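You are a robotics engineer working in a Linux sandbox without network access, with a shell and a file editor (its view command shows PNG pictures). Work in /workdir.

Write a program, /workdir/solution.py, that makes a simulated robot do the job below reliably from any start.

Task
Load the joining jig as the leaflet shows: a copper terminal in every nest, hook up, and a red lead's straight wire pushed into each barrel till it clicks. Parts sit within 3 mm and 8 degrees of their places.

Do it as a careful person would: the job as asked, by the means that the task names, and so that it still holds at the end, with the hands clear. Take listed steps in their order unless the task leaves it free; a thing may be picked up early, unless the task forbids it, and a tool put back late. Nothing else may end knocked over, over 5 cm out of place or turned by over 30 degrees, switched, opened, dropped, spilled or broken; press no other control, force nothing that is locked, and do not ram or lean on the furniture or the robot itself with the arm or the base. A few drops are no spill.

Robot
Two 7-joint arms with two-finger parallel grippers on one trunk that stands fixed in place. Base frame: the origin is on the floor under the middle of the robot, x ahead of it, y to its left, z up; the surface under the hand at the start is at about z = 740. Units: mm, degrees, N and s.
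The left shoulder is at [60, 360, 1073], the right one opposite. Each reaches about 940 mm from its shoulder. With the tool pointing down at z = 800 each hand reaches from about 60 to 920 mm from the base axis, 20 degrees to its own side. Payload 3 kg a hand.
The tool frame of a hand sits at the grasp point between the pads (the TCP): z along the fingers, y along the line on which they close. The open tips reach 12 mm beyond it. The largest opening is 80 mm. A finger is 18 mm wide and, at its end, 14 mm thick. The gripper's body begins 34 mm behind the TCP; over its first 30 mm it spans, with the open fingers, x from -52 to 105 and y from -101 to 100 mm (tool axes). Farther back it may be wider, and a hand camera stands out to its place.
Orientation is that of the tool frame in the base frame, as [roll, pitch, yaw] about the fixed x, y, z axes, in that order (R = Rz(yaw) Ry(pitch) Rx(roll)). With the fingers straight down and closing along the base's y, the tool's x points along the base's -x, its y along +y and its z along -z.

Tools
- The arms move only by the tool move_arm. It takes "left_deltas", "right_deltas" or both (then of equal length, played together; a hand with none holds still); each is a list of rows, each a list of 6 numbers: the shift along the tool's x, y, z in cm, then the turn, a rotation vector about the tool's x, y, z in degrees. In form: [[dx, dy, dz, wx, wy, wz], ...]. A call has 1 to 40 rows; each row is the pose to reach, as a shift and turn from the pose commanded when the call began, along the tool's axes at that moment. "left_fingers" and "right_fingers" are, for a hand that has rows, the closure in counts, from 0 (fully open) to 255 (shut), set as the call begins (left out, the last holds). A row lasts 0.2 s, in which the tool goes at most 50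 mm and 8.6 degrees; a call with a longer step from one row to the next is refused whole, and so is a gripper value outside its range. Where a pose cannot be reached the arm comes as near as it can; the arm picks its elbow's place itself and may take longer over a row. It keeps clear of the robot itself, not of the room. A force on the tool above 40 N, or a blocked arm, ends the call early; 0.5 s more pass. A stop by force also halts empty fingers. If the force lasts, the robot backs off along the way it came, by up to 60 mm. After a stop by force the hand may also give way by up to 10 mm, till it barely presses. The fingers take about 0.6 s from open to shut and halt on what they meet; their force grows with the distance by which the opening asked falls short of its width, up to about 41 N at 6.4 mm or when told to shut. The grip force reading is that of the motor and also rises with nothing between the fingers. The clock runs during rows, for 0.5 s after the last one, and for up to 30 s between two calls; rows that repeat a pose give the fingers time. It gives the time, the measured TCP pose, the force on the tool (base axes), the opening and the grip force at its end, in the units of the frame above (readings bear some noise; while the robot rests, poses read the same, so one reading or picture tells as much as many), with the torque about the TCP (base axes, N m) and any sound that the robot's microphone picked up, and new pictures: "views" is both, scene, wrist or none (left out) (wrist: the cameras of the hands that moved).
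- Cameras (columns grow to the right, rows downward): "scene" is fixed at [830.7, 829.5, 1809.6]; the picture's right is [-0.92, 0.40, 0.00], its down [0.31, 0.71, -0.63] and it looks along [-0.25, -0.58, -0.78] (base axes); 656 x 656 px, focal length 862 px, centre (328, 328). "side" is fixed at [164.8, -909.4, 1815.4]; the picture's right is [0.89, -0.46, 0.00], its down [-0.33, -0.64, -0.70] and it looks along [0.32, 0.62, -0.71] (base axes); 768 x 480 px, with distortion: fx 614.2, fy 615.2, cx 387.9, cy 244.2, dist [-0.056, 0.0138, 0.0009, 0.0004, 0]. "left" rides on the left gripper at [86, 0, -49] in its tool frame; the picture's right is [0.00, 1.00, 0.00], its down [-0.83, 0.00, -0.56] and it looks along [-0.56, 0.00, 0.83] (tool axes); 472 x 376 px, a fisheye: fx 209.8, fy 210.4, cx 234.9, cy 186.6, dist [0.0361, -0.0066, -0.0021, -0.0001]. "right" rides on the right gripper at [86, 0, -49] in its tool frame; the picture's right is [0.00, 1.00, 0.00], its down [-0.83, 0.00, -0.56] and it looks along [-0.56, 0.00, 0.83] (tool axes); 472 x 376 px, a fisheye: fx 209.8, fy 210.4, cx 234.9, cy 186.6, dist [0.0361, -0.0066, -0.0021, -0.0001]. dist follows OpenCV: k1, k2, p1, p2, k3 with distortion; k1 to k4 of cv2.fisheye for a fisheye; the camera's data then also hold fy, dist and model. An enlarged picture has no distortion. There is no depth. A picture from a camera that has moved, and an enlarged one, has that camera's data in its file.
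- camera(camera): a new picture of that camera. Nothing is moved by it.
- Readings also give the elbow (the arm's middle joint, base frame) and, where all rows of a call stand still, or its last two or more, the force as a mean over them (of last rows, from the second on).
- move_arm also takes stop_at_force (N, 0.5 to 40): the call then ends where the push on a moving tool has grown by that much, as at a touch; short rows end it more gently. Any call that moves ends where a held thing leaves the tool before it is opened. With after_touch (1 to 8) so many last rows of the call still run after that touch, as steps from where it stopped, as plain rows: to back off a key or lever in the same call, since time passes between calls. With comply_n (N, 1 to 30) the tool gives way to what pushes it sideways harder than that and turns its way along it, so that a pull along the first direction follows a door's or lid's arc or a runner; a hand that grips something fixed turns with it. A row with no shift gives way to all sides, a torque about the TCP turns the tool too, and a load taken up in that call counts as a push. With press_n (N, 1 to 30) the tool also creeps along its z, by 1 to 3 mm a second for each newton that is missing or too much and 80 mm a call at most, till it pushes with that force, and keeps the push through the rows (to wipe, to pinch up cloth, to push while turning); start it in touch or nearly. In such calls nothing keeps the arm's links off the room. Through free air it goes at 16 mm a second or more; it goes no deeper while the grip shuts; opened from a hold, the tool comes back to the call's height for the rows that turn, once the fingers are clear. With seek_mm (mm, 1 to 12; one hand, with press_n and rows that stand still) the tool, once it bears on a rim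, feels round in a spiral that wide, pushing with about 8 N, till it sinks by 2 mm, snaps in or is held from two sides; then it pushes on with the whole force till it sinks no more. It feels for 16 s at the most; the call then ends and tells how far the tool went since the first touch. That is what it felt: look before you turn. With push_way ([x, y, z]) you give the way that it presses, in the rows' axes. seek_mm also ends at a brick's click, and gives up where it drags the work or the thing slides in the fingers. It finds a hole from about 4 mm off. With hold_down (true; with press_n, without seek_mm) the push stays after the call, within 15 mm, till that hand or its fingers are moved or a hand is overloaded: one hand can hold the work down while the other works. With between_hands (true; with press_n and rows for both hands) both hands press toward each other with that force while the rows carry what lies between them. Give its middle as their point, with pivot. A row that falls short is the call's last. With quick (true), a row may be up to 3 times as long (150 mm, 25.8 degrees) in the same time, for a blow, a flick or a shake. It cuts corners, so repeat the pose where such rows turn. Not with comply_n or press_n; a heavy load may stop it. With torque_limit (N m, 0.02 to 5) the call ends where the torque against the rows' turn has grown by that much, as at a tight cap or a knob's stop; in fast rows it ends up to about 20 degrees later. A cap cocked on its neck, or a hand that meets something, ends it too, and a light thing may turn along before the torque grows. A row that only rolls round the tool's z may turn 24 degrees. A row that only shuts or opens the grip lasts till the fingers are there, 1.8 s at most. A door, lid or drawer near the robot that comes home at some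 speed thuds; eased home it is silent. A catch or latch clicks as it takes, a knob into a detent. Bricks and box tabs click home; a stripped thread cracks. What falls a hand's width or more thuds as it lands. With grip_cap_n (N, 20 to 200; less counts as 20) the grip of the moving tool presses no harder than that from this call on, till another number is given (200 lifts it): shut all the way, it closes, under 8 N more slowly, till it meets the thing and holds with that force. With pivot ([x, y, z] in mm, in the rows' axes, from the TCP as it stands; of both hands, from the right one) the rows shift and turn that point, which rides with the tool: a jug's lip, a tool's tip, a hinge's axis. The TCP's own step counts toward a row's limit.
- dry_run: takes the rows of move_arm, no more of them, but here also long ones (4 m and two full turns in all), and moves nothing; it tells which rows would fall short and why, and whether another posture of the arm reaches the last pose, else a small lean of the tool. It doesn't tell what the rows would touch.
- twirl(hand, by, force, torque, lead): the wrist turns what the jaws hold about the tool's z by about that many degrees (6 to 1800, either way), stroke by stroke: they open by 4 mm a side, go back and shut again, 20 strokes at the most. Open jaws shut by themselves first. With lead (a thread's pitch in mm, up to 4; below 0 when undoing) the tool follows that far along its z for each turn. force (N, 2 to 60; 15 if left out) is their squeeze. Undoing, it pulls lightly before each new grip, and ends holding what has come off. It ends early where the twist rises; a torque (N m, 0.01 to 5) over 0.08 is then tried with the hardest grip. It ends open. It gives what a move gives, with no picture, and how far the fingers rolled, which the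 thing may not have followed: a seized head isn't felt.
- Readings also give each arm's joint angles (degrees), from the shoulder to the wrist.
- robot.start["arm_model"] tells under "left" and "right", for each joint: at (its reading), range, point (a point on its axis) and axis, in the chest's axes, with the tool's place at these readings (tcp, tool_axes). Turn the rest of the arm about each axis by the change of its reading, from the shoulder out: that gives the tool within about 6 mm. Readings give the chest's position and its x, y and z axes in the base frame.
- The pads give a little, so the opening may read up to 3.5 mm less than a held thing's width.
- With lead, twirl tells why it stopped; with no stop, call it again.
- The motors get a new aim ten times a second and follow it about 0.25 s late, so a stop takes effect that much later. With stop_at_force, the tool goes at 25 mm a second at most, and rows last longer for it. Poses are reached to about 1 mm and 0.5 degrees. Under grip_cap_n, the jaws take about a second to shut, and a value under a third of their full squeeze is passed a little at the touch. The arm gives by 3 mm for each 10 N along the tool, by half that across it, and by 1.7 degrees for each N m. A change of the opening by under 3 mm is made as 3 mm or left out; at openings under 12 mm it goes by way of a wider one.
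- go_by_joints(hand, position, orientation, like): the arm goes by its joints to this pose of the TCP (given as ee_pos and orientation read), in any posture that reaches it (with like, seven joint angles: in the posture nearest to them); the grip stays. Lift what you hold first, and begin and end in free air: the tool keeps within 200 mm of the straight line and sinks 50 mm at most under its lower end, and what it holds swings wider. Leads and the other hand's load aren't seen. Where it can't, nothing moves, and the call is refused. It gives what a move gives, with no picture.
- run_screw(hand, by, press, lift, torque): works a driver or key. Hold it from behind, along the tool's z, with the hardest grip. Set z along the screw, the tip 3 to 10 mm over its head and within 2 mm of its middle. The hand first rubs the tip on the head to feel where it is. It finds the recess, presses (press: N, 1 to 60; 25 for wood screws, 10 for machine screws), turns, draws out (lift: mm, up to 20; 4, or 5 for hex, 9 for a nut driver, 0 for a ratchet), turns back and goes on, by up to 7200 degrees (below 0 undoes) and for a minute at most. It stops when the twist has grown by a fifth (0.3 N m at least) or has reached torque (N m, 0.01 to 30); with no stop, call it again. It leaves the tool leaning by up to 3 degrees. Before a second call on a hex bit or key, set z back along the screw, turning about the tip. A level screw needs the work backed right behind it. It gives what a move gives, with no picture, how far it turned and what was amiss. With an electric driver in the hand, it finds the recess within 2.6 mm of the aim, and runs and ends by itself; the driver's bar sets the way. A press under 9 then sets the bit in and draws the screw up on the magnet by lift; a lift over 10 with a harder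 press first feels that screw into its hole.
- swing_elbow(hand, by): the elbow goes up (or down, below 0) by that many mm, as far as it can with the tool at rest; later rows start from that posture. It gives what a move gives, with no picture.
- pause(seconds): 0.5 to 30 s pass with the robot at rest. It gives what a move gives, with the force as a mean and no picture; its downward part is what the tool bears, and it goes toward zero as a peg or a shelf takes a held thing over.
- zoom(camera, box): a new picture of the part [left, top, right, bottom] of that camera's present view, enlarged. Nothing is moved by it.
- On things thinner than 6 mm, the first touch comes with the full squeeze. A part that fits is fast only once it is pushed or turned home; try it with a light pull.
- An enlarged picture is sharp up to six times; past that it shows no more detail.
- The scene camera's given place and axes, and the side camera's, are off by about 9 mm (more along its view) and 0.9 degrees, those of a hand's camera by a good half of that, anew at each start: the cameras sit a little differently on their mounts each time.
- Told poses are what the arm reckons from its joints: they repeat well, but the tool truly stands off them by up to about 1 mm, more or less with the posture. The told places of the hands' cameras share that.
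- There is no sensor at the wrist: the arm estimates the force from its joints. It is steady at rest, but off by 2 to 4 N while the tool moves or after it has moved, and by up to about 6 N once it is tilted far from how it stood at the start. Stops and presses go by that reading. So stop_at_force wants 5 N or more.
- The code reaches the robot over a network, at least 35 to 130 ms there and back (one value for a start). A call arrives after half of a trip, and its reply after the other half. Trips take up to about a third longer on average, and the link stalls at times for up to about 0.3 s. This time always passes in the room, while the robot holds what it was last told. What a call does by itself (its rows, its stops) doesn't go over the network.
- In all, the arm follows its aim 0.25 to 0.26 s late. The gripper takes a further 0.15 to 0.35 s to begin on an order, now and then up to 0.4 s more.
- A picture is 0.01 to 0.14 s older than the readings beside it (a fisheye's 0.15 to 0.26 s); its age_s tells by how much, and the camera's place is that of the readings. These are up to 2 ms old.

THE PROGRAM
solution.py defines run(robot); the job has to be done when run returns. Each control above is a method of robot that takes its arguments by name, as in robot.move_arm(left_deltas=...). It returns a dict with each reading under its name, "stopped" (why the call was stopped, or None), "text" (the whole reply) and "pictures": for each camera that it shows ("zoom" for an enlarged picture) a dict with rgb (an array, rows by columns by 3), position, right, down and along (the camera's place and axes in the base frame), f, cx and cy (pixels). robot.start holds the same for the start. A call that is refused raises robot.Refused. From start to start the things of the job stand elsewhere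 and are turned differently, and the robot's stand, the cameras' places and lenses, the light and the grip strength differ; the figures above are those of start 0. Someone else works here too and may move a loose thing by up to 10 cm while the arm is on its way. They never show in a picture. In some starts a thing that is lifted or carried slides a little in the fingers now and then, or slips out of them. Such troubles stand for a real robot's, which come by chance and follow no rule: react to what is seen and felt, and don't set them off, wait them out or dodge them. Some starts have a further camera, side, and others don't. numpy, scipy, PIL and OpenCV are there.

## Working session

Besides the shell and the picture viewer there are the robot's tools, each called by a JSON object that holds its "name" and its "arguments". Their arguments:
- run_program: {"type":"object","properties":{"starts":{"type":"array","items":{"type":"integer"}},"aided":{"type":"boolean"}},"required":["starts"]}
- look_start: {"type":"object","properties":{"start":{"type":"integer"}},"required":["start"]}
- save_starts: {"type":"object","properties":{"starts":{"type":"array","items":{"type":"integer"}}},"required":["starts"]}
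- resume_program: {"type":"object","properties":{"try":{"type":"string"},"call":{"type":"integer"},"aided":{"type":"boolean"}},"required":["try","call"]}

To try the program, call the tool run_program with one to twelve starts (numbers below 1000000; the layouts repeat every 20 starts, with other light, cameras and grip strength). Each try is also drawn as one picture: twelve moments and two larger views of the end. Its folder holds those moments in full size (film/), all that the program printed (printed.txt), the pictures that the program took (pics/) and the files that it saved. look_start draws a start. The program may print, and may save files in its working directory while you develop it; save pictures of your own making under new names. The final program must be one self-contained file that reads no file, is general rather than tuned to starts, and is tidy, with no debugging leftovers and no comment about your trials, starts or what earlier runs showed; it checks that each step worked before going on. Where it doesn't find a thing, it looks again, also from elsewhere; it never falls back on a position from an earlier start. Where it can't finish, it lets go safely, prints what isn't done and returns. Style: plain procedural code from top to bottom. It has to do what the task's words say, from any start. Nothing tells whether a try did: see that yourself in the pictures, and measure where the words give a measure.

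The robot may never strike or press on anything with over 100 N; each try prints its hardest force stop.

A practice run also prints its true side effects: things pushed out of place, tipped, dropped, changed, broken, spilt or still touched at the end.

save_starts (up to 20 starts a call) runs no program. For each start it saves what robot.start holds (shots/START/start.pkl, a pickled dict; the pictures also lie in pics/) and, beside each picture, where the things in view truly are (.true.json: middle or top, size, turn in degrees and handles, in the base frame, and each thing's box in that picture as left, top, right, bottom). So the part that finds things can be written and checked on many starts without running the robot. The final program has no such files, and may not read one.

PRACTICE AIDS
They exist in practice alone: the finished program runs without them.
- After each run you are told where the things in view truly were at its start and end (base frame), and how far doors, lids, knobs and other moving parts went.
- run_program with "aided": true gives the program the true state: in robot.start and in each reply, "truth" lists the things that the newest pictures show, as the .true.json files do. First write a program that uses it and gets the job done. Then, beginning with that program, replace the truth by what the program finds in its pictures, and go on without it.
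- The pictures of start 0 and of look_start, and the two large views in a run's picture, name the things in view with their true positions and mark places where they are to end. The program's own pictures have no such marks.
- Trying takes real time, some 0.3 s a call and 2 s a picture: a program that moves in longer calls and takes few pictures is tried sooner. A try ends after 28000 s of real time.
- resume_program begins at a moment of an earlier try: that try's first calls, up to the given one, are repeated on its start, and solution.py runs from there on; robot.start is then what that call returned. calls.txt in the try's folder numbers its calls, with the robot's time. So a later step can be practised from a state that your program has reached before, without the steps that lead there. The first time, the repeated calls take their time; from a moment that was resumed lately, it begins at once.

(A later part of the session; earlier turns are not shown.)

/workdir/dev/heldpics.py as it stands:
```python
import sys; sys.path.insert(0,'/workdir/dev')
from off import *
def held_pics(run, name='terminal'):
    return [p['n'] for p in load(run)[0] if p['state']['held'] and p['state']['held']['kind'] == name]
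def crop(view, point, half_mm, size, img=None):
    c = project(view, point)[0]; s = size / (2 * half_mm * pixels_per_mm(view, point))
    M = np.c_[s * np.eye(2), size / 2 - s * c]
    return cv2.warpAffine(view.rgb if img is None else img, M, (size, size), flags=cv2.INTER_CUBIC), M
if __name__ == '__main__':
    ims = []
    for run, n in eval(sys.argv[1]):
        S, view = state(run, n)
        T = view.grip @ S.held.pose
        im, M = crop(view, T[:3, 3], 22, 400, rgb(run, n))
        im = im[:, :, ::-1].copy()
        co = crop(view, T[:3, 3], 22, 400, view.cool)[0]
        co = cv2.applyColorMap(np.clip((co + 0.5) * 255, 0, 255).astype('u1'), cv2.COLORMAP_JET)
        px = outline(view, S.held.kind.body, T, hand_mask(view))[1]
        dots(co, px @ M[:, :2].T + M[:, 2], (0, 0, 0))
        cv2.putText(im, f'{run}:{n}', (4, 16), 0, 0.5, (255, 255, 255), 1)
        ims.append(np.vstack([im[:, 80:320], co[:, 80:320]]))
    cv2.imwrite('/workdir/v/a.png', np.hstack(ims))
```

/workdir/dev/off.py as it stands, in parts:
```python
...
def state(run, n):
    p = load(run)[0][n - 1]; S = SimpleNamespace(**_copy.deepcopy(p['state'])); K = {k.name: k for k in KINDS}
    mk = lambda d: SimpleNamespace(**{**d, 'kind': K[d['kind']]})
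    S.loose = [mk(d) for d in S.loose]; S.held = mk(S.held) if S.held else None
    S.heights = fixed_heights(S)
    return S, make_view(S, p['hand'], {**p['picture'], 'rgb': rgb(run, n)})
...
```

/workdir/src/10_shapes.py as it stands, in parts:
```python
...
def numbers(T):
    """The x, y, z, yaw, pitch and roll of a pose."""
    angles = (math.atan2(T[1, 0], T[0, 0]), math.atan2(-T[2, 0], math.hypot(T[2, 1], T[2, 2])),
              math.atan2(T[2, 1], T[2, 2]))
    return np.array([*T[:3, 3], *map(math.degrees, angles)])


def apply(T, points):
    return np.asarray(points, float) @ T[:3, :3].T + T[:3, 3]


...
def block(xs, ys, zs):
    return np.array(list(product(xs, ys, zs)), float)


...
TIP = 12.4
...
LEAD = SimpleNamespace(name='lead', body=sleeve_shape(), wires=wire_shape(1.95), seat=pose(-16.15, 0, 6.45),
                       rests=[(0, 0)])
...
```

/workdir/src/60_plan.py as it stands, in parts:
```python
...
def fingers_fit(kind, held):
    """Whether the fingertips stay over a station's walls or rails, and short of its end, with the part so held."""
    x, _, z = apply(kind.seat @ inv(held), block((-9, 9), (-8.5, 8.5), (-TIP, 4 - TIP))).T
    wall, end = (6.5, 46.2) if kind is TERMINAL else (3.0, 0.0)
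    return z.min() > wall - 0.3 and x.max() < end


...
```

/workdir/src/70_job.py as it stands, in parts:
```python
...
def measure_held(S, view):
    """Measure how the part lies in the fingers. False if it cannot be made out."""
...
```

{"name": "run_program", "arguments": {"starts": [21,37,22,23,24,25]}}

```text
start 21: the program ran to its end; ended at 569 s after 428 calls; force stops 0; side effects: none; picture: runs/014_start21/film.png
truly, at the start (base frame, mm): large copper terminal middle [553.0, 181.0, 747.0], turned -116.0 degrees; large copper terminal middle [642.0, 236.0, 747.0], turned -112.0 degrees; large copper terminal middle [651.0, 337.0, 747.0], turned -105.0 degrees; large copper terminal middle [742.0, 233.0, 747.0], turned -76.0 degrees; large copper terminal middle [742.0, 300.0, 747.0], turned -79.0 degrees; large copper terminal middle [626.0, 281.0, 747.0], turned -59.0 degrees; large copper terminal middle [831.0, 207.0, 747.0], turned -95.0 degrees; large copper terminal middle [902.0, 169.0, 747.0], turned -38.0 degrees; large copper terminal middle [788.0, 380.0, 747.0], turned -104.0 degrees; thick red lead middle [507.0, -144.0, 746.0], turned -58.0 degrees; thick red lead middle [637.0, -268.0, 746.0], turned -102.0 degrees; thick red lead middle [518.0, -298.0, 746.0], turned -59.0 degrees; thick red lead middle [841.0, -180.0, 746.0], turned -100.0 degrees; thick red lead middle [610.0, -370.0, 746.0], turned -63.0 degrees; thick red lead middle [691.0, -398.0, 746.0], turned -83.0 degrees; thick red lead middle [721.0, -277.0, 746.0], turned -51.0 degrees
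truly, at the end (base frame, mm): large copper terminal middle [704.0, -140.0, 759.0], turned -90.0 degrees; large copper terminal middle [704.0, -60.0, 759.0], turned -90.0 degrees; large copper terminal middle [704.0, 60.0, 759.0], turned -90.0 degrees; large copper terminal middle [704.0, 20.0, 759.0], turned -90.0 degrees; large copper terminal middle [704.0, 100.0, 759.0], turned -90.0 degrees; large copper terminal middle [704.0, -20.0, 759.0], turned -90.0 degrees; large copper terminal middle [704.0, -100.0, 759.0], turned -90.0 degrees; large copper terminal middle [704.0, -180.0, 759.0], turned -90.0 degrees; large copper terminal middle [704.0, 140.0, 759.0], turned -90.0 degrees; thick red lead middle [665.0, -142.0, 757.0], turned -90.0 degrees; thick red lead middle [665.0, -22.0, 757.0], turned -90.0 degrees; thick red lead middle [665.0, -62.0, 757.0], turned -90.0 degrees; thick red lead middle [665.0, -102.0, 757.0], turned -90.0 degrees; thick red lead middle [665.0, 19.0, 757.0], turned -90.0 degrees; thick red lead middle [665.0, 139.0, 757.0], turned -90.0 degrees; thick red lead middle [665.0, 58.0, 757.0], turned -90.0 degrees
TROUBLE lead 0 the lead has moved in the fingers (call 89)
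TROUBLE terminal 6 the terminal does not sit right in station 7 (call 205)
TROUBLE terminal 8 the part slipped out of the fingers (call 236)
Every terminal is seated.
Every lead is seated.
real time 447 cpu 25 calls 428 pictures 110 clock 569.3

start 37: the program ran to its end; ended at 530 s after 412 calls; force stops 0; side effects: none; picture: runs/014_start37/film.png
truly, at the start (base frame, mm): large copper terminal middle [449.0, 192.0, 747.0], turned -61.0 degrees; large copper terminal middle [547.0, 296.0, 747.0], turned -132.0 degrees; large copper terminal middle [501.0, 349.0, 747.0], turned -49.0 degrees; large copper terminal middle [688.0, 171.0, 747.0], turned -105.0 degrees; large copper terminal middle [577.0, 228.0, 747.0], turned -77.0 degrees; large copper terminal middle [589.0, 342.0, 747.0], turned -87.0 degrees; large copper terminal middle [658.0, 228.0, 747.0], turned -120.0 degrees; large copper terminal middle [778.0, 167.0, 747.0], turned -71.0 degrees; large copper terminal middle [780.0, 228.0, 747.0], turned -87.0 degrees; thick red lead middle [476.0, -229.0, 746.0], turned -89.0 degrees; thick red lead middle [478.0, -289.0, 746.0], turned -75.0 degrees; thick red lead middle [506.0, -376.0, 746.0], turned -67.0 degrees; thick red lead middle [611.0, -277.0, 746.0], turned -93.0 degrees; thick red lead middle [588.0, -328.0, 746.0], turned -108.0 degrees; thick red lead middle [589.0, -434.0, 746.0], turned -69.0 degrees; thick red lead middle [811.0, -177.0, 746.0], turned -107.0 degrees
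truly, at the end (base frame, mm): large copper terminal middle [604.0, -140.0, 759.0], turned -90.0 degrees; large copper terminal middle [604.0, -60.0, 759.0], turned -90.0 degrees; large copper terminal middle [604.0, 20.0, 759.0], turned -90.0 degrees; large copper terminal middle [604.0, -20.0, 759.0], turned -90.0 degrees; large copper terminal middle [604.0, -100.0, 759.0], turned -90.0 degrees; large copper terminal middle [604.0, 100.0, 759.0], turned -90.0 degrees; large copper terminal middle [604.0, 60.0, 759.0], turned -90.0 degrees; large copper terminal middle [604.0, -180.0, 759.0], turned -90.0 degrees; large copper terminal middle [604.0, 140.0, 759.0], turned -90.0 degrees; thick red lead middle [565.0, -142.0, 757.0], turned -90.0 degrees; thick red lead middle [565.0, -102.0, 757.0], turned -90.0 degrees; thick red lead middle [565.0, 18.0, 757.0], turned -90.0 degrees; thick red lead middle [565.0, -62.0, 757.0], turned -90.0 degrees; thick red lead middle [565.0, 58.0, 757.0], turned -90.0 degrees; thick red lead middle [565.0, 98.0, 757.0], turned -90.0 degrees; thick red lead middle [565.0, -182.0, 757.0], turned -90.0 degrees
TROUBLE terminal 8 the terminal has moved in the fingers (call 212)
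Every terminal is seated.
Every lead is seated.
real time 433 cpu 24 calls 412 pictures 107 clock 530.2

start 22: the program ran to its end; ended at 598 s after 464 calls; force stops 0; side effects: none; picture: runs/014_start22/film.png
truly, at the start (base frame, mm): large copper terminal middle [481.0, 147.0, 747.0], turned -106.0 degrees; large copper terminal middle [529.0, 228.0, 747.0], turned -80.0 degrees; large copper terminal middle [559.0, 284.0, 747.0], turned -86.0 degrees; large copper terminal middle [632.0, 168.0, 747.0], turned -101.0 degrees; large copper terminal middle [625.0, 242.0, 747.0], turned -127.0 degrees; large copper terminal middle [619.0, 304.0, 747.0], turned -105.0 degrees; large copper terminal middle [717.0, 213.0, 747.0], turned -95.0 degrees; large copper terminal middle [703.0, 253.0, 747.0], turned -78.0 degrees; large copper terminal middle [722.0, 313.0, 747.0], turned -107.0 degrees; thick red lead middle [427.0, -209.0, 746.0], turned -124.0 degrees; thick red lead middle [488.0, -330.0, 746.0], turned -64.0 degrees; thick red lead middle [438.0, -402.0, 746.0], turned -81.0 degrees; thick red lead middle [701.0, -248.0, 746.0], turned -65.0 degrees; thick red lead middle [556.0, -390.0, 746.0], turned -83.0 degrees; thick red lead middle [622.0, -471.0, 746.0], turned -126.0 degrees; thick red lead middle [750.0, -303.0, 746.0], turned -81.0 degrees
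truly, at the end (base frame, mm): large copper terminal middle [604.0, -230.0, 759.0], turned -90.0 degrees; large copper terminal middle [604.0, -190.0, 759.0], turned -90.0 degrees; large copper terminal middle [604.0, -109.0, 759.0], turned -90.0 degrees; large copper terminal middle [604.0, -150.0, 759.0], turned -90.0 degrees; large copper terminal middle [604.0, -70.0, 759.0], turned -90.0 degrees; large copper terminal middle [604.0, -29.0, 759.0], turned -90.0 degrees; large copper terminal middle [604.0, 11.0, 759.0], turned -90.0 degrees; large copper terminal middle [604.0, 51.0, 759.0], turned -90.0 degrees; large copper terminal middle [604.0, 91.0, 759.0], turned -90.0 degrees; thick red lead middle [565.0, -232.0, 757.0], turned -90.0 degrees; thick red lead middle [565.0, -192.0, 757.0], turned -90.0 degrees; thick red lead middle [565.0, -152.0, 757.0], turned -90.0 degrees; thick red lead middle [565.0, -111.0, 757.0], turned -90.0 degrees; thick red lead middle [565.0, -72.0, 757.0], turned -90.0 degrees; thick red lead middle [565.0, 49.0, 757.0], turned -90.0 degrees; thick red lead middle [565.0, -31.0, 757.0], turned -90.0 degrees
TROUBLE terminal 1 the terminal does not sit right in station 2 (call 116)
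TROUBLE terminal 2 the terminal does not sit right in station 3 (call 136)
TROUBLE terminal 6 the part slipped out of the fingers (call 194)
TROUBLE terminal 6 the terminal does not sit right in station 7 (call 222)
TROUBLE terminal 7 the part slipped out of the fingers (call 235)
RETRY terminal 8
RETRY terminal 8
Every terminal is seated.
Every lead is seated.
real time 484 cpu 29 calls 464 pictures 121 clock 597.6

start 23: the program ran to its end; ended at 512 s after 393 calls; force stops 0; side effects: none; picture: runs/014_start23/film.png
truly, at the start (base frame, mm): large copper terminal middle [567.0, 310.0, 747.0], turned -61.0 degrees; large copper terminal middle [583.0, 242.0, 747.0], turned -133.0 degrees; large copper terminal middle [576.0, 400.0, 747.0], turned -87.0 degrees; large copper terminal middle [679.0, 293.0, 747.0], turned -123.0 degrees; large copper terminal middle [745.0, 309.0, 747.0], turned -113.0 degrees; large copper terminal middle [662.0, 372.0, 747.0], turned -87.0 degrees; large copper terminal middle [785.0, 227.0, 747.0], turned -85.0 degrees; large copper terminal middle [739.0, 381.0, 747.0], turned -92.0 degrees; large copper terminal middle [800.0, 362.0, 747.0], turned -86.0 degrees; thick red lead middle [514.0, -167.0, 746.0], turned -98.0 degrees; thick red lead middle [616.0, -237.0, 746.0], turned -92.0 degrees; thick red lead middle [591.0, -318.0, 746.0], turned -120.0 degrees; thick red lead middle [830.0, -161.0, 746.0], turned -106.0 degrees; thick red lead middle [675.0, -287.0, 746.0], turned -79.0 degrees; thick red lead middle [682.0, -389.0, 746.0], turned -106.0 degrees; thick red lead middle [830.0, -236.0, 746.0], turned -84.0 degrees
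truly, at the end (base frame, mm): large copper terminal middle [704.0, -90.0, 759.0], turned -90.0 degrees; large copper terminal middle [704.0, -130.0, 759.0], turned -90.0 degrees; large copper terminal middle [704.0, -9.0, 759.0], turned -90.0 degrees; large copper terminal middle [704.0, -50.0, 759.0], turned -90.0 degrees; large copper terminal middle [704.0, 110.0, 759.0], turned -90.0 degrees; large copper terminal middle [704.0, 71.0, 759.0], turned -90.0 degrees; large copper terminal middle [704.0, 31.0, 759.0], turned -90.0 degrees; large copper terminal middle [704.0, 150.0, 759.0], turned -91.0 degrees; large copper terminal middle [704.0, 190.0, 759.0], turned -90.0 degrees; thick red lead middle [665.0, 188.0, 757.0], turned -90.0 degrees; thick red lead middle [665.0, -51.0, 757.0], turned -90.0 degrees; thick red lead middle [665.0, -11.0, 757.0], turned -90.0 degrees; thick red lead middle [665.0, -92.0, 757.0], turned -90.0 degrees; thick red lead middle [665.0, 29.0, 757.0], turned -90.0 degrees; thick red lead middle [665.0, 69.0, 757.0], turned -90.0 degrees; thick red lead middle [665.0, 109.0, 757.0], turned -90.0 degrees
TROUBLE terminal 4 the terminal does not sit right in station 5 (call 154)
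Every terminal is seated.
Every lead is seated.
real time 397 cpu 24 calls 393 pictures 101 clock 511.8

start 24: the program ran to its end; ended at 632 s after 482 calls; force stops 0; side effects: none; picture: runs/014_start24/film.png
truly, at the start (base frame, mm): large copper terminal middle [733.0, -5.0, 747.0], turned -127.0 degrees; large copper terminal middle [536.0, 173.0, 747.0], turned -80.0 degrees; large copper terminal middle [494.0, 218.0, 747.0], turned -92.0 degrees; large copper terminal middle [596.0, 165.0, 747.0], turned -121.0 degrees; large copper terminal middle [758.0, 70.0, 747.0], turned -119.0 degrees; large copper terminal middle [551.0, 256.0, 747.0], turned -77.0 degrees; large copper terminal middle [733.0, 141.0, 747.0], turned -118.0 degrees; large copper terminal middle [662.0, 148.0, 747.0], turned -70.0 degrees; large copper terminal middle [684.0, 272.0, 747.0], turned -112.0 degrees; thick red lead middle [517.0, -275.0, 746.0], turned -118.0 degrees; thick red lead middle [546.0, -395.0, 746.0], turned -92.0 degrees; thick red lead middle [544.0, -443.0, 746.0], turned -92.0 degrees; thick red lead middle [639.0, -373.0, 746.0], turned -118.0 degrees; thick red lead middle [671.0, -442.0, 746.0], turned -97.0 degrees; thick red lead middle [673.0, -503.0, 746.0], turned -64.0 degrees; thick red lead middle [761.0, -338.0, 746.0], turned -76.0 degrees
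truly, at the end (base frame, mm): large copper terminal middle [654.0, 0.0, 759.0], turned -90.0 degrees; large copper terminal middle [654.0, -239.0, 759.0], turned -90.0 degrees; large copper terminal middle [654.0, -279.0, 759.0], turned -90.0 degrees; large copper terminal middle [654.0, -199.0, 759.0], turned -90.0 degrees; large copper terminal middle [654.0, -159.0, 759.0], turned -90.0 degrees; large copper terminal middle [654.0, -119.0, 759.0], turned -90.0 degrees; large copper terminal middle [654.0, -39.0, 759.0], turned -90.0 degrees; large copper terminal middle [654.0, -79.0, 759.0], turned -90.0 degrees; large copper terminal middle [654.0, 40.0, 759.0], turned -90.0 degrees; thick red lead middle [615.0, -82.0, 757.0], turned -90.0 degrees; thick red lead middle [615.0, -41.0, 757.0], turned -90.0 degrees; thick red lead middle [615.0, -242.0, 757.0], turned -90.0 degrees; thick red lead middle [615.0, -2.0, 757.0], turned -90.0 degrees; thick red lead middle [615.0, -121.0, 757.0], turned -90.0 degrees; thick red lead middle [615.0, -161.0, 757.0], turned -90.0 degrees; thick red lead middle [615.0, -201.0, 757.0], turned -90.0 degrees
TROUBLE terminal 3 the terminal does not sit right in station 4 (call 145)
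TROUBLE lead 1 the lead has moved in the fingers (call 233)
TROUBLE lead 1 the lead has moved in the fingers (call 254)
TROUBLE lead 1 the lead has moved in the fingers (call 275)
TROUBLE lead 1 the lead has moved in the fingers (call 296)
Every terminal is seated.
Every lead is seated.
real time 511 cpu 27 calls 482 pictures 129 clock 631.5

start 25: the program ran to its end; ended at 606 s after 468 calls; force stops 0; side effects: none; picture: runs/014_start25/film.png
truly, at the start (base frame, mm): large copper terminal middle [500.0, 277.0, 747.0], turned -60.0 degrees; large copper terminal middle [481.0, 371.0, 747.0], turned -134.0 degrees; large copper terminal middle [438.0, 309.0, 747.0], turned -98.0 degrees; large copper terminal middle [576.0, 330.0, 747.0], turned -89.0 degrees; large copper terminal middle [705.0, 231.0, 747.0], turned -133.0 degrees; large copper terminal middle [548.0, 392.0, 747.0], turned -111.0 degrees; large copper terminal middle [640.0, 299.0, 747.0], turned -118.0 degrees; large copper terminal middle [785.0, 337.0, 747.0], turned -91.0 degrees; large copper terminal middle [577.0, 457.0, 747.0], turned -124.0 degrees; thick red lead middle [465.0, -136.0, 746.0], turned -107.0 degrees; thick red lead middle [486.0, -213.0, 746.0], turned -84.0 degrees; thick red lead middle [516.0, -294.0, 746.0], turned -114.0 degrees; thick red lead middle [721.0, -181.0, 746.0], turned -66.0 degrees; thick red lead middle [597.0, -230.0, 746.0], turned -82.0 degrees; thick red lead middle [515.0, -372.0, 746.0], turned -124.0 degrees; thick red lead middle [759.0, -238.0, 746.0], turned -85.0 degrees
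truly, at the end (base frame, mm): large copper terminal middle [604.0, -90.0, 759.0], turned -90.0 degrees; large copper terminal middle [604.0, -50.0, 759.0], turned -90.0 degrees; large copper terminal middle [604.0, -130.0, 759.0], turned -90.0 degrees; large copper terminal middle [604.0, -10.0, 759.0], turned -90.0 degrees; large copper terminal middle [604.0, 30.0, 759.0], turned -90.0 degrees; large copper terminal middle [604.0, 110.0, 759.0], turned -90.0 degrees; large copper terminal middle [604.0, 70.0, 759.0], turned -90.0 degrees; large copper terminal middle [604.0, 190.0, 759.0], turned -90.0 degrees; large copper terminal middle [604.0, 150.0, 759.0], turned -90.0 degrees; thick red lead middle [565.0, -12.0, 757.0], turned -90.0 degrees; thick red lead middle [565.0, 28.0, 757.0], turned -90.0 degrees; thick red lead middle [565.0, 68.0, 757.0], turned -90.0 degrees; thick red lead middle [565.0, -52.0, 757.0], turned -90.0 degrees; thick red lead middle [565.0, -132.0, 757.0], turned -90.0 degrees; thick red lead middle [565.0, 108.0, 757.0], turned -90.0 degrees; thick red lead middle [565.0, 148.0, 757.0], turned -90.0 degrees
TROUBLE terminal 4 the terminal does not sit right in station 5 (call 163)
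TROUBLE terminal 5 the terminal does not sit right in station 6 (call 184)
TROUBLE terminal 6 the terminal does not sit right in station 7 (call 205)
TROUBLE terminal 7 the terminal does not sit right in station 8 (call 226)
TROUBLE lead 2 the lead has moved in the fingers (call 273)
TROUBLE lead 3 the lead has moved in the fingers (call 309)
TROUBLE lead 3 the lead has moved in the fingers (call 330)
Every terminal is seated.
Every lead is seated.
real time 490 cpu 27 calls 468 pictures 129 clock 605.9
```

```bash
cd /workdir; cat > dev/ev.py <<'EOF'
import sys, glob, re
# ev.py RUN [before] [after] [pattern]: event lines round each trouble
run = sys.argv[1]; b = int(sys.argv[2]) if len(sys.argv) > 2 else 6; a = int(sys.argv[3]) if len(sys.argv) > 3 else 0
pat = sys.argv[4] if len(sys.argv) > 4 else 'TROUBLE|RETRY'
r, _, s = run.partition('_')
for f in sorted(glob.glob(f'/workdir/runs/{int(r):03d}_start{s or "*"}/log.txt')):
    L = []; p = ''
    for l in open(f):
        m = re.match(r'  #\d+ picture (\d+)', l)
        if m: p = m.group(1)
        elif not l.startswith('  #'): L.append(f'{p:>4} ' + re.sub(r"[{}']|point|opening.*", '', re.sub(r' +', ' ', l.rstrip()))[:130])
    keep = sorted({j for i, l in enumerate(L) if re.search(pat, l) for j in range(max(0, i - b), min(len(L), i + a + 1))})
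    print('=====', f.split('/')[-2]); last = None
    for j in keep:
        if last is not None and j != last + 1: print('   --')
        print(L[j]); last = j
EOF
python3 dev/ev.py 14 7 0 'sit right|RETRY' | cut -c1-120
```

```text
===== 014_start21
  61 held terminal [-0.27 0.38 0.09 -0.52 0.06 0.37] 0.92
  61 held tight terminal [-0.01 0.46 -0.07 -0.08 -0. 0.18] 0.91
  61 local_jig 6 [-0.03 0.45 -0.32 -0.01 0.16 0.03] 0.93
  61 bed_down 0.95
  61 wall at -0.55 drop 0.49
  62 local_jig 6 [ 0.02 -0.32 -0.01 -0.05 0.09 0.05] 0.95
  62 sits terminal 6 [ 0.61 -0.59 0.1 -1.49 -4.77 -1.37] 0.71 0.88
  62 TROUBLE terminal 6 the terminal does not sit right in station 7 (call 205)
===== 014_start22
  40 sight_part terminal [ 0.73 -0.43 0.07 -0.01 -0.17 -0.05] roll -0.0 1.0 0.97
  41 held terminal [-0.16 0.19 -0.29 -0.22 4.05 0.02] 0.94
  41 local_jig 1 [ 0.5 -0.12 0.09 -0.02 0.06 -0.04] 0.95
  41 bed_down -0.41
  41 wall at 1.54 drop 0.6
  42 local_jig 1 [ 0.34 -0.71 0.22 -0.04 0.06 -0.03] 0.94
  42 sits terminal 1 [ 0.08 -0.48 -0.15 -1.35 -3.11 -2.59] 0.81 0.91
  42 TROUBLE terminal 1 the terminal does not sit right in station 2 (call 116)
   --
  46 held terminal [ 0.09 0.62 -0.05 -0.96 -2.12 0.36] 0.92
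  46 held tight terminal [-0.02 0.62 0.11 -0.11 -0. 0.25] 0.88
  46 local_jig 2 [ 0.09 -0.07 0.01 -0.04 -0.04 -0.04] 0.95
  46 bed_down 0.18
  46 wall at 1.25 drop 0.61
  47 local_jig 2 [ 0.42 -0.42 0.14 -0.03 0.08 -0.03] 0.97
  47 sits terminal 2 [-0.09 -0.06 0.02 -1.81 -3.07 -1.88] 0.77 0.92
  47 TROUBLE terminal 2 the terminal does not sit right in station 3 (call 136)
   --
  67 held terminal [ 0.31 -0.11 0.08 0.58 -1.81 0.16] 0.88
  67 held tight terminal [-0.02 -0.27 0.33 0.11 -0.03 -0.16] 0.96
  67 local_jig 6 [-0.42 -0.8 0.36 -0.03 0.04 -0.05] 0.94
  67 bed_down 0.13
  67 wall at 1.33 drop 1.2
  68 local_jig 6 [-0.45 -0.49 0.03 -0.03 0.08 -0.03] 0.96
  68 sits terminal 6 [ 0.17 0.11 0.02 -0.83 -3.59 -1.65] 0.75 0.92
  68 TROUBLE terminal 6 the terminal does not sit right in station 7 (call 222)
   --
  83 PLAN terminal 8 left [482. 147. 745. -16. -0. 0.] direct : (9.6, 0, 4.5), turn: 0, pitch: -10, roll: 0, 
  84 sight_part terminal [-0.11 -0.12 0.04 -0.02 -0.07 -0.14] roll -0.1 0.98 0.96
  85 held terminal [ 0.09 -0.02 -0.27 -0.19 -1.84 -0.27] 0.91
  85 held tight terminal [-0.02 -0.09 -0.08 -0.01 -0.03 -0.01] 0.9
  85 local_jig 8 [-0.72 -0.78 0.5 -0.08 0.06 -0.19] 0.96
  85 bed_down 3.81
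  85 wall at 2.9 drop -0.2
  85 RETRY terminal 8
  86 held terminal [ 0.11 0.31 -0.12 -0.05 -1.74 0.14] 0.88
  86 held tight terminal [-0.02 0.22 0.06 -0.01 -0.03 0.04] 0.89
  86 local_jig 8 [-0.53 -0.51 0.56 -0.03 0.05 -0.18] 0.96
  86 bed_down 4.0
  86 wall at 2.71 drop -0.2
  86 RETRY terminal 8
===== 014_start23
  50 held terminal [-0.48 0.24 0.41 -0.43 1.21 0.06] 0.87
  50 held tight terminal [ 0. 0.38 0.1 -0.06 0.03 0.12] 0.82
  50 local_jig 4 [ 0.42 -0.12 0.41 0. 0.09 -0.04] 0.91
  50 bed_down 0.16
  50 wall at -0.04 drop 0.5
  51 local_jig 4 [-0.12 -0.22 -0.4 0.01 0.11 -0.01] 0.95
  51 sits terminal 4 [ 0.24 -0.46 -0.17 -1.57 -2.68 -2.7 ] 0.84 0.91
  51 TROUBLE terminal 4 the terminal does not sit right in station 5 (call 154)
===== 014_start24
  47 held terminal [ 1.11 0.7 0.08 -0.77 -2.42 0.33] 0.88
  47 held tight terminal [-0.03 0.6 0.74 -0.1 -0.01 0.22] 0.88
  47 local_jig 3 [ 0.06 0.02 0.1 -0.02 0.07 -0.06] 0.9
  47 bed_down -0.09
  47 wall at 0.66 drop 0.4
  48 local_jig 3 [ 0.11 -0.25 0.2 -0.02 0.07 -0.03] 0.94
  48 sits terminal 3 [ 0.03 -0.16 -0.1 -2.41 -2.94 -2.05] 0.81 0.92
  48 TROUBLE terminal 3 the terminal does not sit right in station 4 (call 145)
===== 014_start25
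  54 held terminal [-0.75 0.32 0.04 -0.39 -2.82 -0.04] 0.94
  54 held tight terminal [-0.01 0.39 -0.14 -0.05 -0.01 0.13] 0.82
  54 local_jig 4 [ 0.04 0.37 -0.47 -0.04 0.06 -0.06] 0.93
  54 bed_down 0.47
  54 wall at 1.43 drop 1.3
  55 local_jig 4 [ 0.25 0.24 -0.52 -0.03 0.13 -0.03] 0.96
  55 sits terminal 4 [ 0.11 0.28 0.16 -0.09 -4.18 0.24] 0.71 0.91
  55 TROUBLE terminal 4 the terminal does not sit right in station 5 (call 163)
   --
  59 held terminal [-1.11 0.54 0.25 -0.56 -0.24 0.12] 0.87
  59 held tight terminal [-0.03 0.6 -0.28 -0.1 -0.02 0.2 ] 0.84
  59 local_jig 5 [-0.27 0.17 -0.24 -0.06 0.03 -0.02] 0.93
  59 bed_down -0.4
  59 wall at 1.21 drop 0.4
  60 local_jig 5 [ 0.32 0.2 -0.61 -0.05 0.14 -0. ] 0.95
  60 sits terminal 5 [ 0.1 -0.15 0.09 0.53 -4.41 -0.98] 0.71 0.91
  60 TROUBLE terminal 5 the terminal does not sit right in station 6 (call 184)
   --
  64 held terminal [-1.61 -0.62 0.84 0.69 0.95 -0.26] 0.9
  64 held tight terminal [-0.03 -0.65 -0.18 0.09 -0.01 -0.21] 0.88
  64 local_jig 6 [-0.02 0.06 -0.01 -0.07 0.04 -0.06] 0.93
  64 bed_down -0.35
  64 wall at 1.48 drop 0.5
  65 local_jig 6 [ 0.3 0.36 -0.42 -0.05 0.13 -0. ] 0.95
  65 sits terminal 6 [ 0.21 0.01 0.14 0.7 -4.37 -0.61] 0.7 0.91
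  65 TROUBLE terminal 6 the terminal does not sit right in station 7 (call 205)
   --
  69 held terminal [ 0.16 0.49 0.75 -0.68 -0.52 0.56] 0.91
  69 held tight terminal [-0.04 0.56 0.73 -0.11 -0.02 0.25] 0.93
  69 local_jig 7 [-0.37 0.02 -0.36 -0.04 0.05 -0.02] 0.95
  69 bed_down 0.51
  69 wall at 1.04 drop 0.5
  70 local_jig 7 [ 0.12 -0.15 -0.56 -0.05 0.14 -0.01] 0.95
  70 sits terminal 7 [-0.07 0.15 0.09 -1.07 -4.2 -0.91] 0.68 0.92
  70 TROUBLE terminal 7 the terminal does not sit right in station 8 (call 226)
===== 014_start37
```

```bash
cd /workdir && python3 dev/ev.py 14 4 1 'has moved' | cut -c1-120; grep -h -E '^(wall at|bed_down)' runs/014_start2[13]/log.txt | tr '\n' ' ' | sed 's/bed_down/\nB/g' | tr '\n' ';'
```

```text
===== 014_start21
  36 PLAN lead 0 right [ 800. -422. 746. -20. -0. 0.] direct : (0, 0, 0), turn: 0, pitch: 0, roll: 0, 
  37 sight_part lead [-0.33 -0.29 0.1 0.55 -0.17 -1.49] roll -1.5 0.98 0.98
  38 held lead [ 0.51 0.47 0.42 -0.05 0.45 -0.16] 0.87
  38 held tight lead [ 0. 0.4 0.78 -0.01 0.01 -0.01] 0.86
  38 TROUBLE lead 0 the lead has moved in the fingers (call 89)
  39 held lead [ 0.18 0.05 -0.15 0.28 0.38 -0.14] 0.89
===== 014_start22
===== 014_start23
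===== 014_start24
  65 PLAN lead 1 right [ 668. -503. 746. 26. -0. 0.] direct : (0, 0, 0), turn: 0, pitch: 0, roll: 0, 
  66 sight_part lead [-0.57 0.25 0.11 -0.32 -0.18 0.67] roll 0.7 0.93 0.96
  67 held lead [-0.19 0.5 0.69 0.17 0.48 -0.05] 0.82
  67 held tight lead [-0.02 0.4 0.55 -0.01 -0. -0.01] 0.83
  67 TROUBLE lead 1 the lead has moved in the fingers (call 233)
  68 held lead [-0.56 0.05 -0.25 0.2 0.26 -0.25] 0.89
   --
  72 PLAN lead 1 right [ 668. -439. 746. -6. -0. 0.] direct : (0, 0, 0), turn: 0, pitch: 0, roll: 0, 
  73 sight_part lead [-0.04 0.13 0.08 -2.12 -0.13 -4.96] roll -5.0 0.9 0.95
  74 held lead [-0.7 0.45 0.58 0.04 0.49 -0.14] 0.79
  74 held tight lead [-0.02 0.4 0.11 -0.01 -0. -0.01] 0.77
  74 TROUBLE lead 1 the lead has moved in the fingers (call 254)
  75 held lead [-0.62 0.13 0.11 0.22 0.34 -0.3 ] 0.9
   --
  79 PLAN lead 1 right [ 757. -337. 746. 15. -0. 0.] direct : (0, 0, 0), turn: 0, pitch: 0, roll: 0, 
  80 sight_part lead [-0.05 0.05 0.1 -1.7 -0.17 -2.87] roll -2.9 0.92 0.97
  81 held lead [-0.66 0.72 0.63 0.05 0.35 -0.16] 0.79
  81 held tight lead [-0.02 0.59 0.13 -0.02 -0.01 0.01] 0.8
  81 TROUBLE lead 1 the lead has moved in the fingers (call 275)
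  82 held lead [-0.74 -0.36 0.06 0.37 -0.04 -0.16] 0.9
   --
  86 PLAN lead 1 right [ 540. -441. 746. -3. -0. 0.] direct : (0, 0, 0), turn: 0, pitch: 0, roll: 0, 
  87 sight_part lead [ 0.02 0.16 0.09 0.18 -0.14 -0.63] roll -0.6 0.91 0.96
  88 held lead [-0.53 0.5 0.64 0.11 -0.32 -0.14] 0.81
  88 held tight lead [-0.02 0.43 0.05 -0.01 -0.01 -0. ] 0.81
  88 TROUBLE lead 1 the lead has moved in the fingers (call 296)
  89 held lead [-0.07 -0.23 -0.08 0.29 -0.93 -0.09] 0.88
===== 014_start25
  78 PLAN lead 2 right [ 630. -309. 746. 25. -0. 0.] direct : (0, 0, 0), turn: 0, pitch: 0, roll: 0, 
  79 sight_part lead [ 0.59 0.36 0.09 -1.13 -0.15 -2.15] roll -2.1 0.93 0.96
  80 held lead [-0.72 0.05 0.24 0.17 1.99 -0.19] 0.85
  80 held tight lead [ 0. -0. 0.19 -0. 0.02 -0.03] 0.83
  80 TROUBLE lead 2 the lead has moved in the fingers (call 273)
  81 held lead [-0.36 -0.5 0.39 -0.24 0.06 -0.28] 0.85
   --
  88 PLAN lead 3 right [ 716. -182. 746. 25. -0. 0.] direct : (0, 0, 0), turn: 0, pitch: 0, roll: 0, 
  89 sight_part lead [ 0.04 0.29 0.11 -0.85 -0.2 -3.03] roll -3.0 0.98 0.96
  90 held lead [ 0. 0.16 0.39 0.17 1.71 -0.1 ] 0.8
  90 held tight lead [ 0. 0.08 0.72 -0.01 0.02 -0. ] 0.82
  90 TROUBLE lead 3 the lead has moved in the fingers (call 309)
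  91 held lead [-0.48 -0.25 0.16 -0.08 -0.2 -0.01] 0.91
   --
  95 PLAN lead 3 right [ 593. -230. 746. 7. -0. 0.] direct : (0, 0, 0), turn: 0, pitch: 0, roll: 0, 
  96 sight_part lead [-0.12 0.43 0.1 0.04 -0.16 -0.2 ] roll -0.2 0.92 0.96
  97 held lead [-0.4 0.17 0.01 0.03 2.22 -0.07] 0.83
  97 held tight lead [-0. 0.13 0.32 -0.01 0.02 -0.02] 0.84
  97 TROUBLE lead 3 the lead has moved in the fingers (call 330)
  98 held lead [ 0.3 -0.29 0.06 -0.16 -0.41 -0.08] 0.88
===== 014_start37
  61 sits terminal 7 [ 0.14 -0.03 -0.02 0.35 -2.65 -0.62] 0.69 0.92
  61 PLAN terminal 8 left [780. 168. 745. 20. -0. 0.] direct : (9.6, 0, 4.5), turn: 0, pitch: -10, roll: 0, 
  62 sight_part terminal [-2.09 -0.55 0.05 0.12 -0.12 0.03] roll 0.0 0.96 0.96
  63 held terminal [ 0.25 0.18 1.64 0.15 12.74 0.25] 0.77
  63 TROUBLE terminal 8 the terminal has moved in the fingers (call 212)
  64 held terminal [ 0.18 -0.2 -0.36 -0.19 -4.93 -0.88] 0.85
;B 0.36 wall at -0.31 drop 0.7 ;B 0.19 ;B 0.07 wall at 0.99 drop 0.5 ;B 1.33 wall at -0.39 drop 0.5 ;B 0.66 wall at 0.17 drop 0.6 ;B 0.73 wall at -0.0 drop 0.5 ;B 0.13 wall at 0.46 drop 0.7 ;B 0.95 wall at -0.55 drop 0.49 ;B 0.24 wall at 1.12 drop 0.8 ;B 0.03 wall at 1.57 drop 0.6 ;B 0.79 ;B -0.09 ;B 1.81 ;B 0.46 ;B -0.36 ;B 0.89 ;B 0.75 ;B -0.13 ;B 0.6 wall at 0.54 drop 1.0 ;B 0.36 ;B 0.51 wall at 0.37 drop 0.7 ;B 0.85 wall at 0.31 drop 1.0 ;B 0.21 wall at 0.56 drop 0.4 ;B 0.16 wall at -0.04 drop 0.5 ;B 0.34 wall at 0.33 drop 0.7 ;B 0.33 wall at 0.7 drop 0.4 ;B 0.87 wall at 0.44 drop 0.39 ;B 1.37 wall at -0.06 drop 1.2 ;B 0.02 ;B -0.06 ;B 0.53 ;B 0.12 ;B 0.88 ;B 0.32 ;B -0.05 ;B 0.0 
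```

```bash
cd /workdir && awk '/picture 85$/,/picture 88$/' runs/014_start22/log.txt | cut -c1-200 | head -34; cat > /tmp/h2.py <<'EOF'
import sys; sys.path.insert(0,'/workdir/dev')
from heldpics import *
for run,n in [('14_24',74),('14_25',80),('14_24',88)]:
    S,view=state(run,n); print(numbers(S.held.pose).round(2)); measure_held(S,view); print(numbers(S.held.pose).round(2), fingers_fit(LEAD,S.held.pose))
    print(apply(LEAD.seat @ inv(S.held.pose), block((-9, 9), (-8.5, 8.5), (-TIP,))).round(2))
EOF
python3 /tmp/h2.py; python3 dev/heldpics.py "[('14_37',63),('14_37',64),('14_22',41),('14_22',85),('14_22',86),('14_22',87)]"
```

```text
  #278 picture 85
held terminal [ 0.09 -0.02 -0.27 -0.19 -1.84 -0.27] 0.91
held tight terminal [-0.02 -0.09 -0.08 -0.01 -0.03 -0.01] 0.9
local_jig 8 [-0.72 -0.78  0.5  -0.08  0.06 -0.19] 0.96
  #279 t=369 l n=2 to [ 608.8 -229.9  779.5    0.1   -9.6   -0.1] err [-0.3 -0.8  0.4 -0.2  0.1  0.1] F [1.6, -1.2, -1.1] w 11.5 26.3 J [ 57  71 -17  51  11  53  46]  
  #280 t=370 l n=5 to [ 608.8 -229.9  769.5    0.1   -9.6   -0.1] err [ 1.3 -0.4  5.7 -0.2  0.1  0.2] F [1.1, -0.7, -0.2] w 11.5 25.8 J [ 57  72 -17  51  11  53  46] {'stop_at_force': 8} STOP stopped 
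bed_down 3.81
  #281 t=373 l n=8 to [ 615.8 -229.9  775.8    0.1   -9.6   -0.1] err [-0.5 -0.9  0.4 -0.2  0.1  0.1] F [-3.1, -1.3, -1.2] w 11.5 25.9 J [ 56  74 -17  47  11  54  46] {'stop_at_force': 9} 
  #282 t=374 l n=4 to [ 614.9 -229.9  772.3    0.1   -9.6   -0.1] err [ 0.9 -1.   3.6 -0.2  0.1  0.2] F [-1.4, -0.8, -1.7] w 11.5 26.5 J [ 56  74 -17  47  11  54  46] {'stop_at_force': 6} STOP stopped
wall at 2.9 drop -0.2
RETRY terminal 8
  #283 t=375 l n=4 to [ 613.  -229.2  788.     0.2   -9.6    0.1] err [ 0.2 -1.6  0.  -0.3  0.1 -0.1] F [0.7, -0.6, -0.3] w 11.5 26.3 J [ 57  71 -17  50  11  54  46]  
  #284 picture 86
held terminal [ 0.11  0.31 -0.12 -0.05 -1.74  0.14] 0.88
held tight terminal [-0.02  0.22  0.06 -0.01 -0.03  0.04] 0.89
local_jig 8 [-0.53 -0.51  0.56 -0.03  0.05 -0.18] 0.96
  #285 t=376 l n=2 to [ 609.  -229.8  779.5    0.2   -9.6   -0.2] err [ 0.2 -0.9 -0.3 -0.3  0.1  0.1] F [-0.2, -0.5, -0.3] w 11.5 25.5 J [ 57  71 -17  51  11  53  46]  
  #286 t=378 l n=5 to [ 609.  -229.8  769.5    0.2   -9.6   -0.2] err [ 1.4 -0.9  5.8 -0.3  0.1  0.2] F [-0.1, -0.8, -0.5] w 11.5 26.2 J [ 57  72 -17  51  11  53  46] {'stop_at_force': 8} STOP stopped
bed_down 4.0
  #287 t=380 l n=8 to [ 616.  -229.8  776.     0.2   -9.6   -0.2] err [-0.7 -0.9  0.4 -0.3  0.2  0.2] F [-2.5, -0.4, 0.3] w 11.5 26.0 J [ 56  74 -17  47  11  55  46] {'stop_at_force': 9} 
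  #288 t=381 l n=4 to [ 614.9 -229.8  772.5    0.2   -9.6   -0.2] err [ 0.9 -1.1  3.6 -0.3  0.1  0.1] F [-0.6, -0.6, -1.7] w 11.5 25.6 J [ 56  74 -17  47  11  54  46] {'stop_at_force': 6} STOP stopped
wall at 2.71 drop -0.2
RETRY terminal 8
  #289 t=383 l n=4 to [ 613.  -229.4  788.     0.2   -9.6    0. ] err [ 0.5 -0.6  0.4 -0.3  0.1 -0.1] F [0.9, 0.5, -0.6] w 11.5 26.1 J [ 57  71 -17  50  11  54  46]  
  #290 picture 87
held terminal [-0.34  0.14 -0.56 -0.07 -3.38  0.07] 0.91
held tight terminal [-0.    0.1  -0.37 -0.   -0.01  0.02] 0.79
local_jig 8 [-0.55 -0.32  0.36 -0.07  0.03 -0.16] 0.94
  #291 t=384 l n=2 to [ 609.1 -229.8  779.6    0.2   -9.6   -0.2] err [ 0.7 -0.8 -0.5 -0.3  0.1  0.2] F [0.1, -0.3, 0.5] w 11.5 26.2 J [ 57  72 -17  51  10  53  46]  
  #292 t=386 l n=5 to [ 609.1 -229.8  769.6    0.2   -9.6   -0.2] err [ 1.8 -0.5  5.4 -0.3  0.1  0.2] F [0.8, -1.5, -0.6] w 11.5 26.0 J [ 57  72 -17  50  10  53  46] {'stop_at_force': 8} STOP stopped 
bed_down 3.66
  #293 t=388 l n=8 to [ 616.1 -229.8  775.8    0.2   -9.6   -0.2] err [-0.5 -1.2  0.5 -0.3  0.3  0.2] F [-3.2, -1.5, 0.8] w 11.5 25.5 J [ 56  74 -17  46  10  55  46] {'stop_at_force': 9} 
  #294 t=389 l n=4 to [ 615.3 -229.8  772.3    0.2   -9.6   -0.2] err [ 0.8 -1.2  3.6 -0.3  0.1  0.2] F [1.5, 0.3, -0.5] w 11.5 26.5 J [ 56  74 -17  47  10  54  46] {'stop_at_force': 6} STOP stopped i
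wall at 2.97 drop -0.2
[-0.33  0.   -8.52  0.   -0.73 -0.1 ]
held lead [-0.7   0.45  0.58  0.04  0.49 -0.14] 0.79
held tight lead [-0.02  0.4   0.11 -0.01 -0.   -0.01] 0.77
[-0.28  0.4  -8.41 -0.01 -0.73 -0.11] False
[[-24.92  -8.89   2.56]
 [-24.92   8.11   2.59]
 [ -6.92  -8.89   2.33]
 [ -6.92   8.11   2.36]]
[ 0.26  0.   -8.64  0.   -0.38 -0.4 ]
held lead [-0.72  0.05  0.24  0.17  1.99 -0.19] 0.85
held tight lead [ 0.   -0.    0.19 -0.    0.02 -0.03] 0.83
[ 0.37 -0.   -8.48  0.01 -0.36 -0.42] False
[[-25.55  -8.47   2.53]
 [-25.54   8.53   2.66]
 [ -7.55  -8.47   2.42]
 [ -7.54   8.53   2.54]]
[-0.78  0.   -8.61  0.   -0.5  -0.1 ]
held lead [-0.53  0.5   0.64  0.11 -0.32 -0.14] 0.81
held tight lead [-0.02  0.43  0.05 -0.01 -0.01 -0.  ] 0.81
[-0.77  0.43 -8.56 -0.01 -0.5  -0.11] False
[[-24.42  -8.92   2.66]
 [-24.42   8.08   2.69]
 [ -6.42  -8.92   2.5 ]
 [ -6.42   8.08   2.54]]
```

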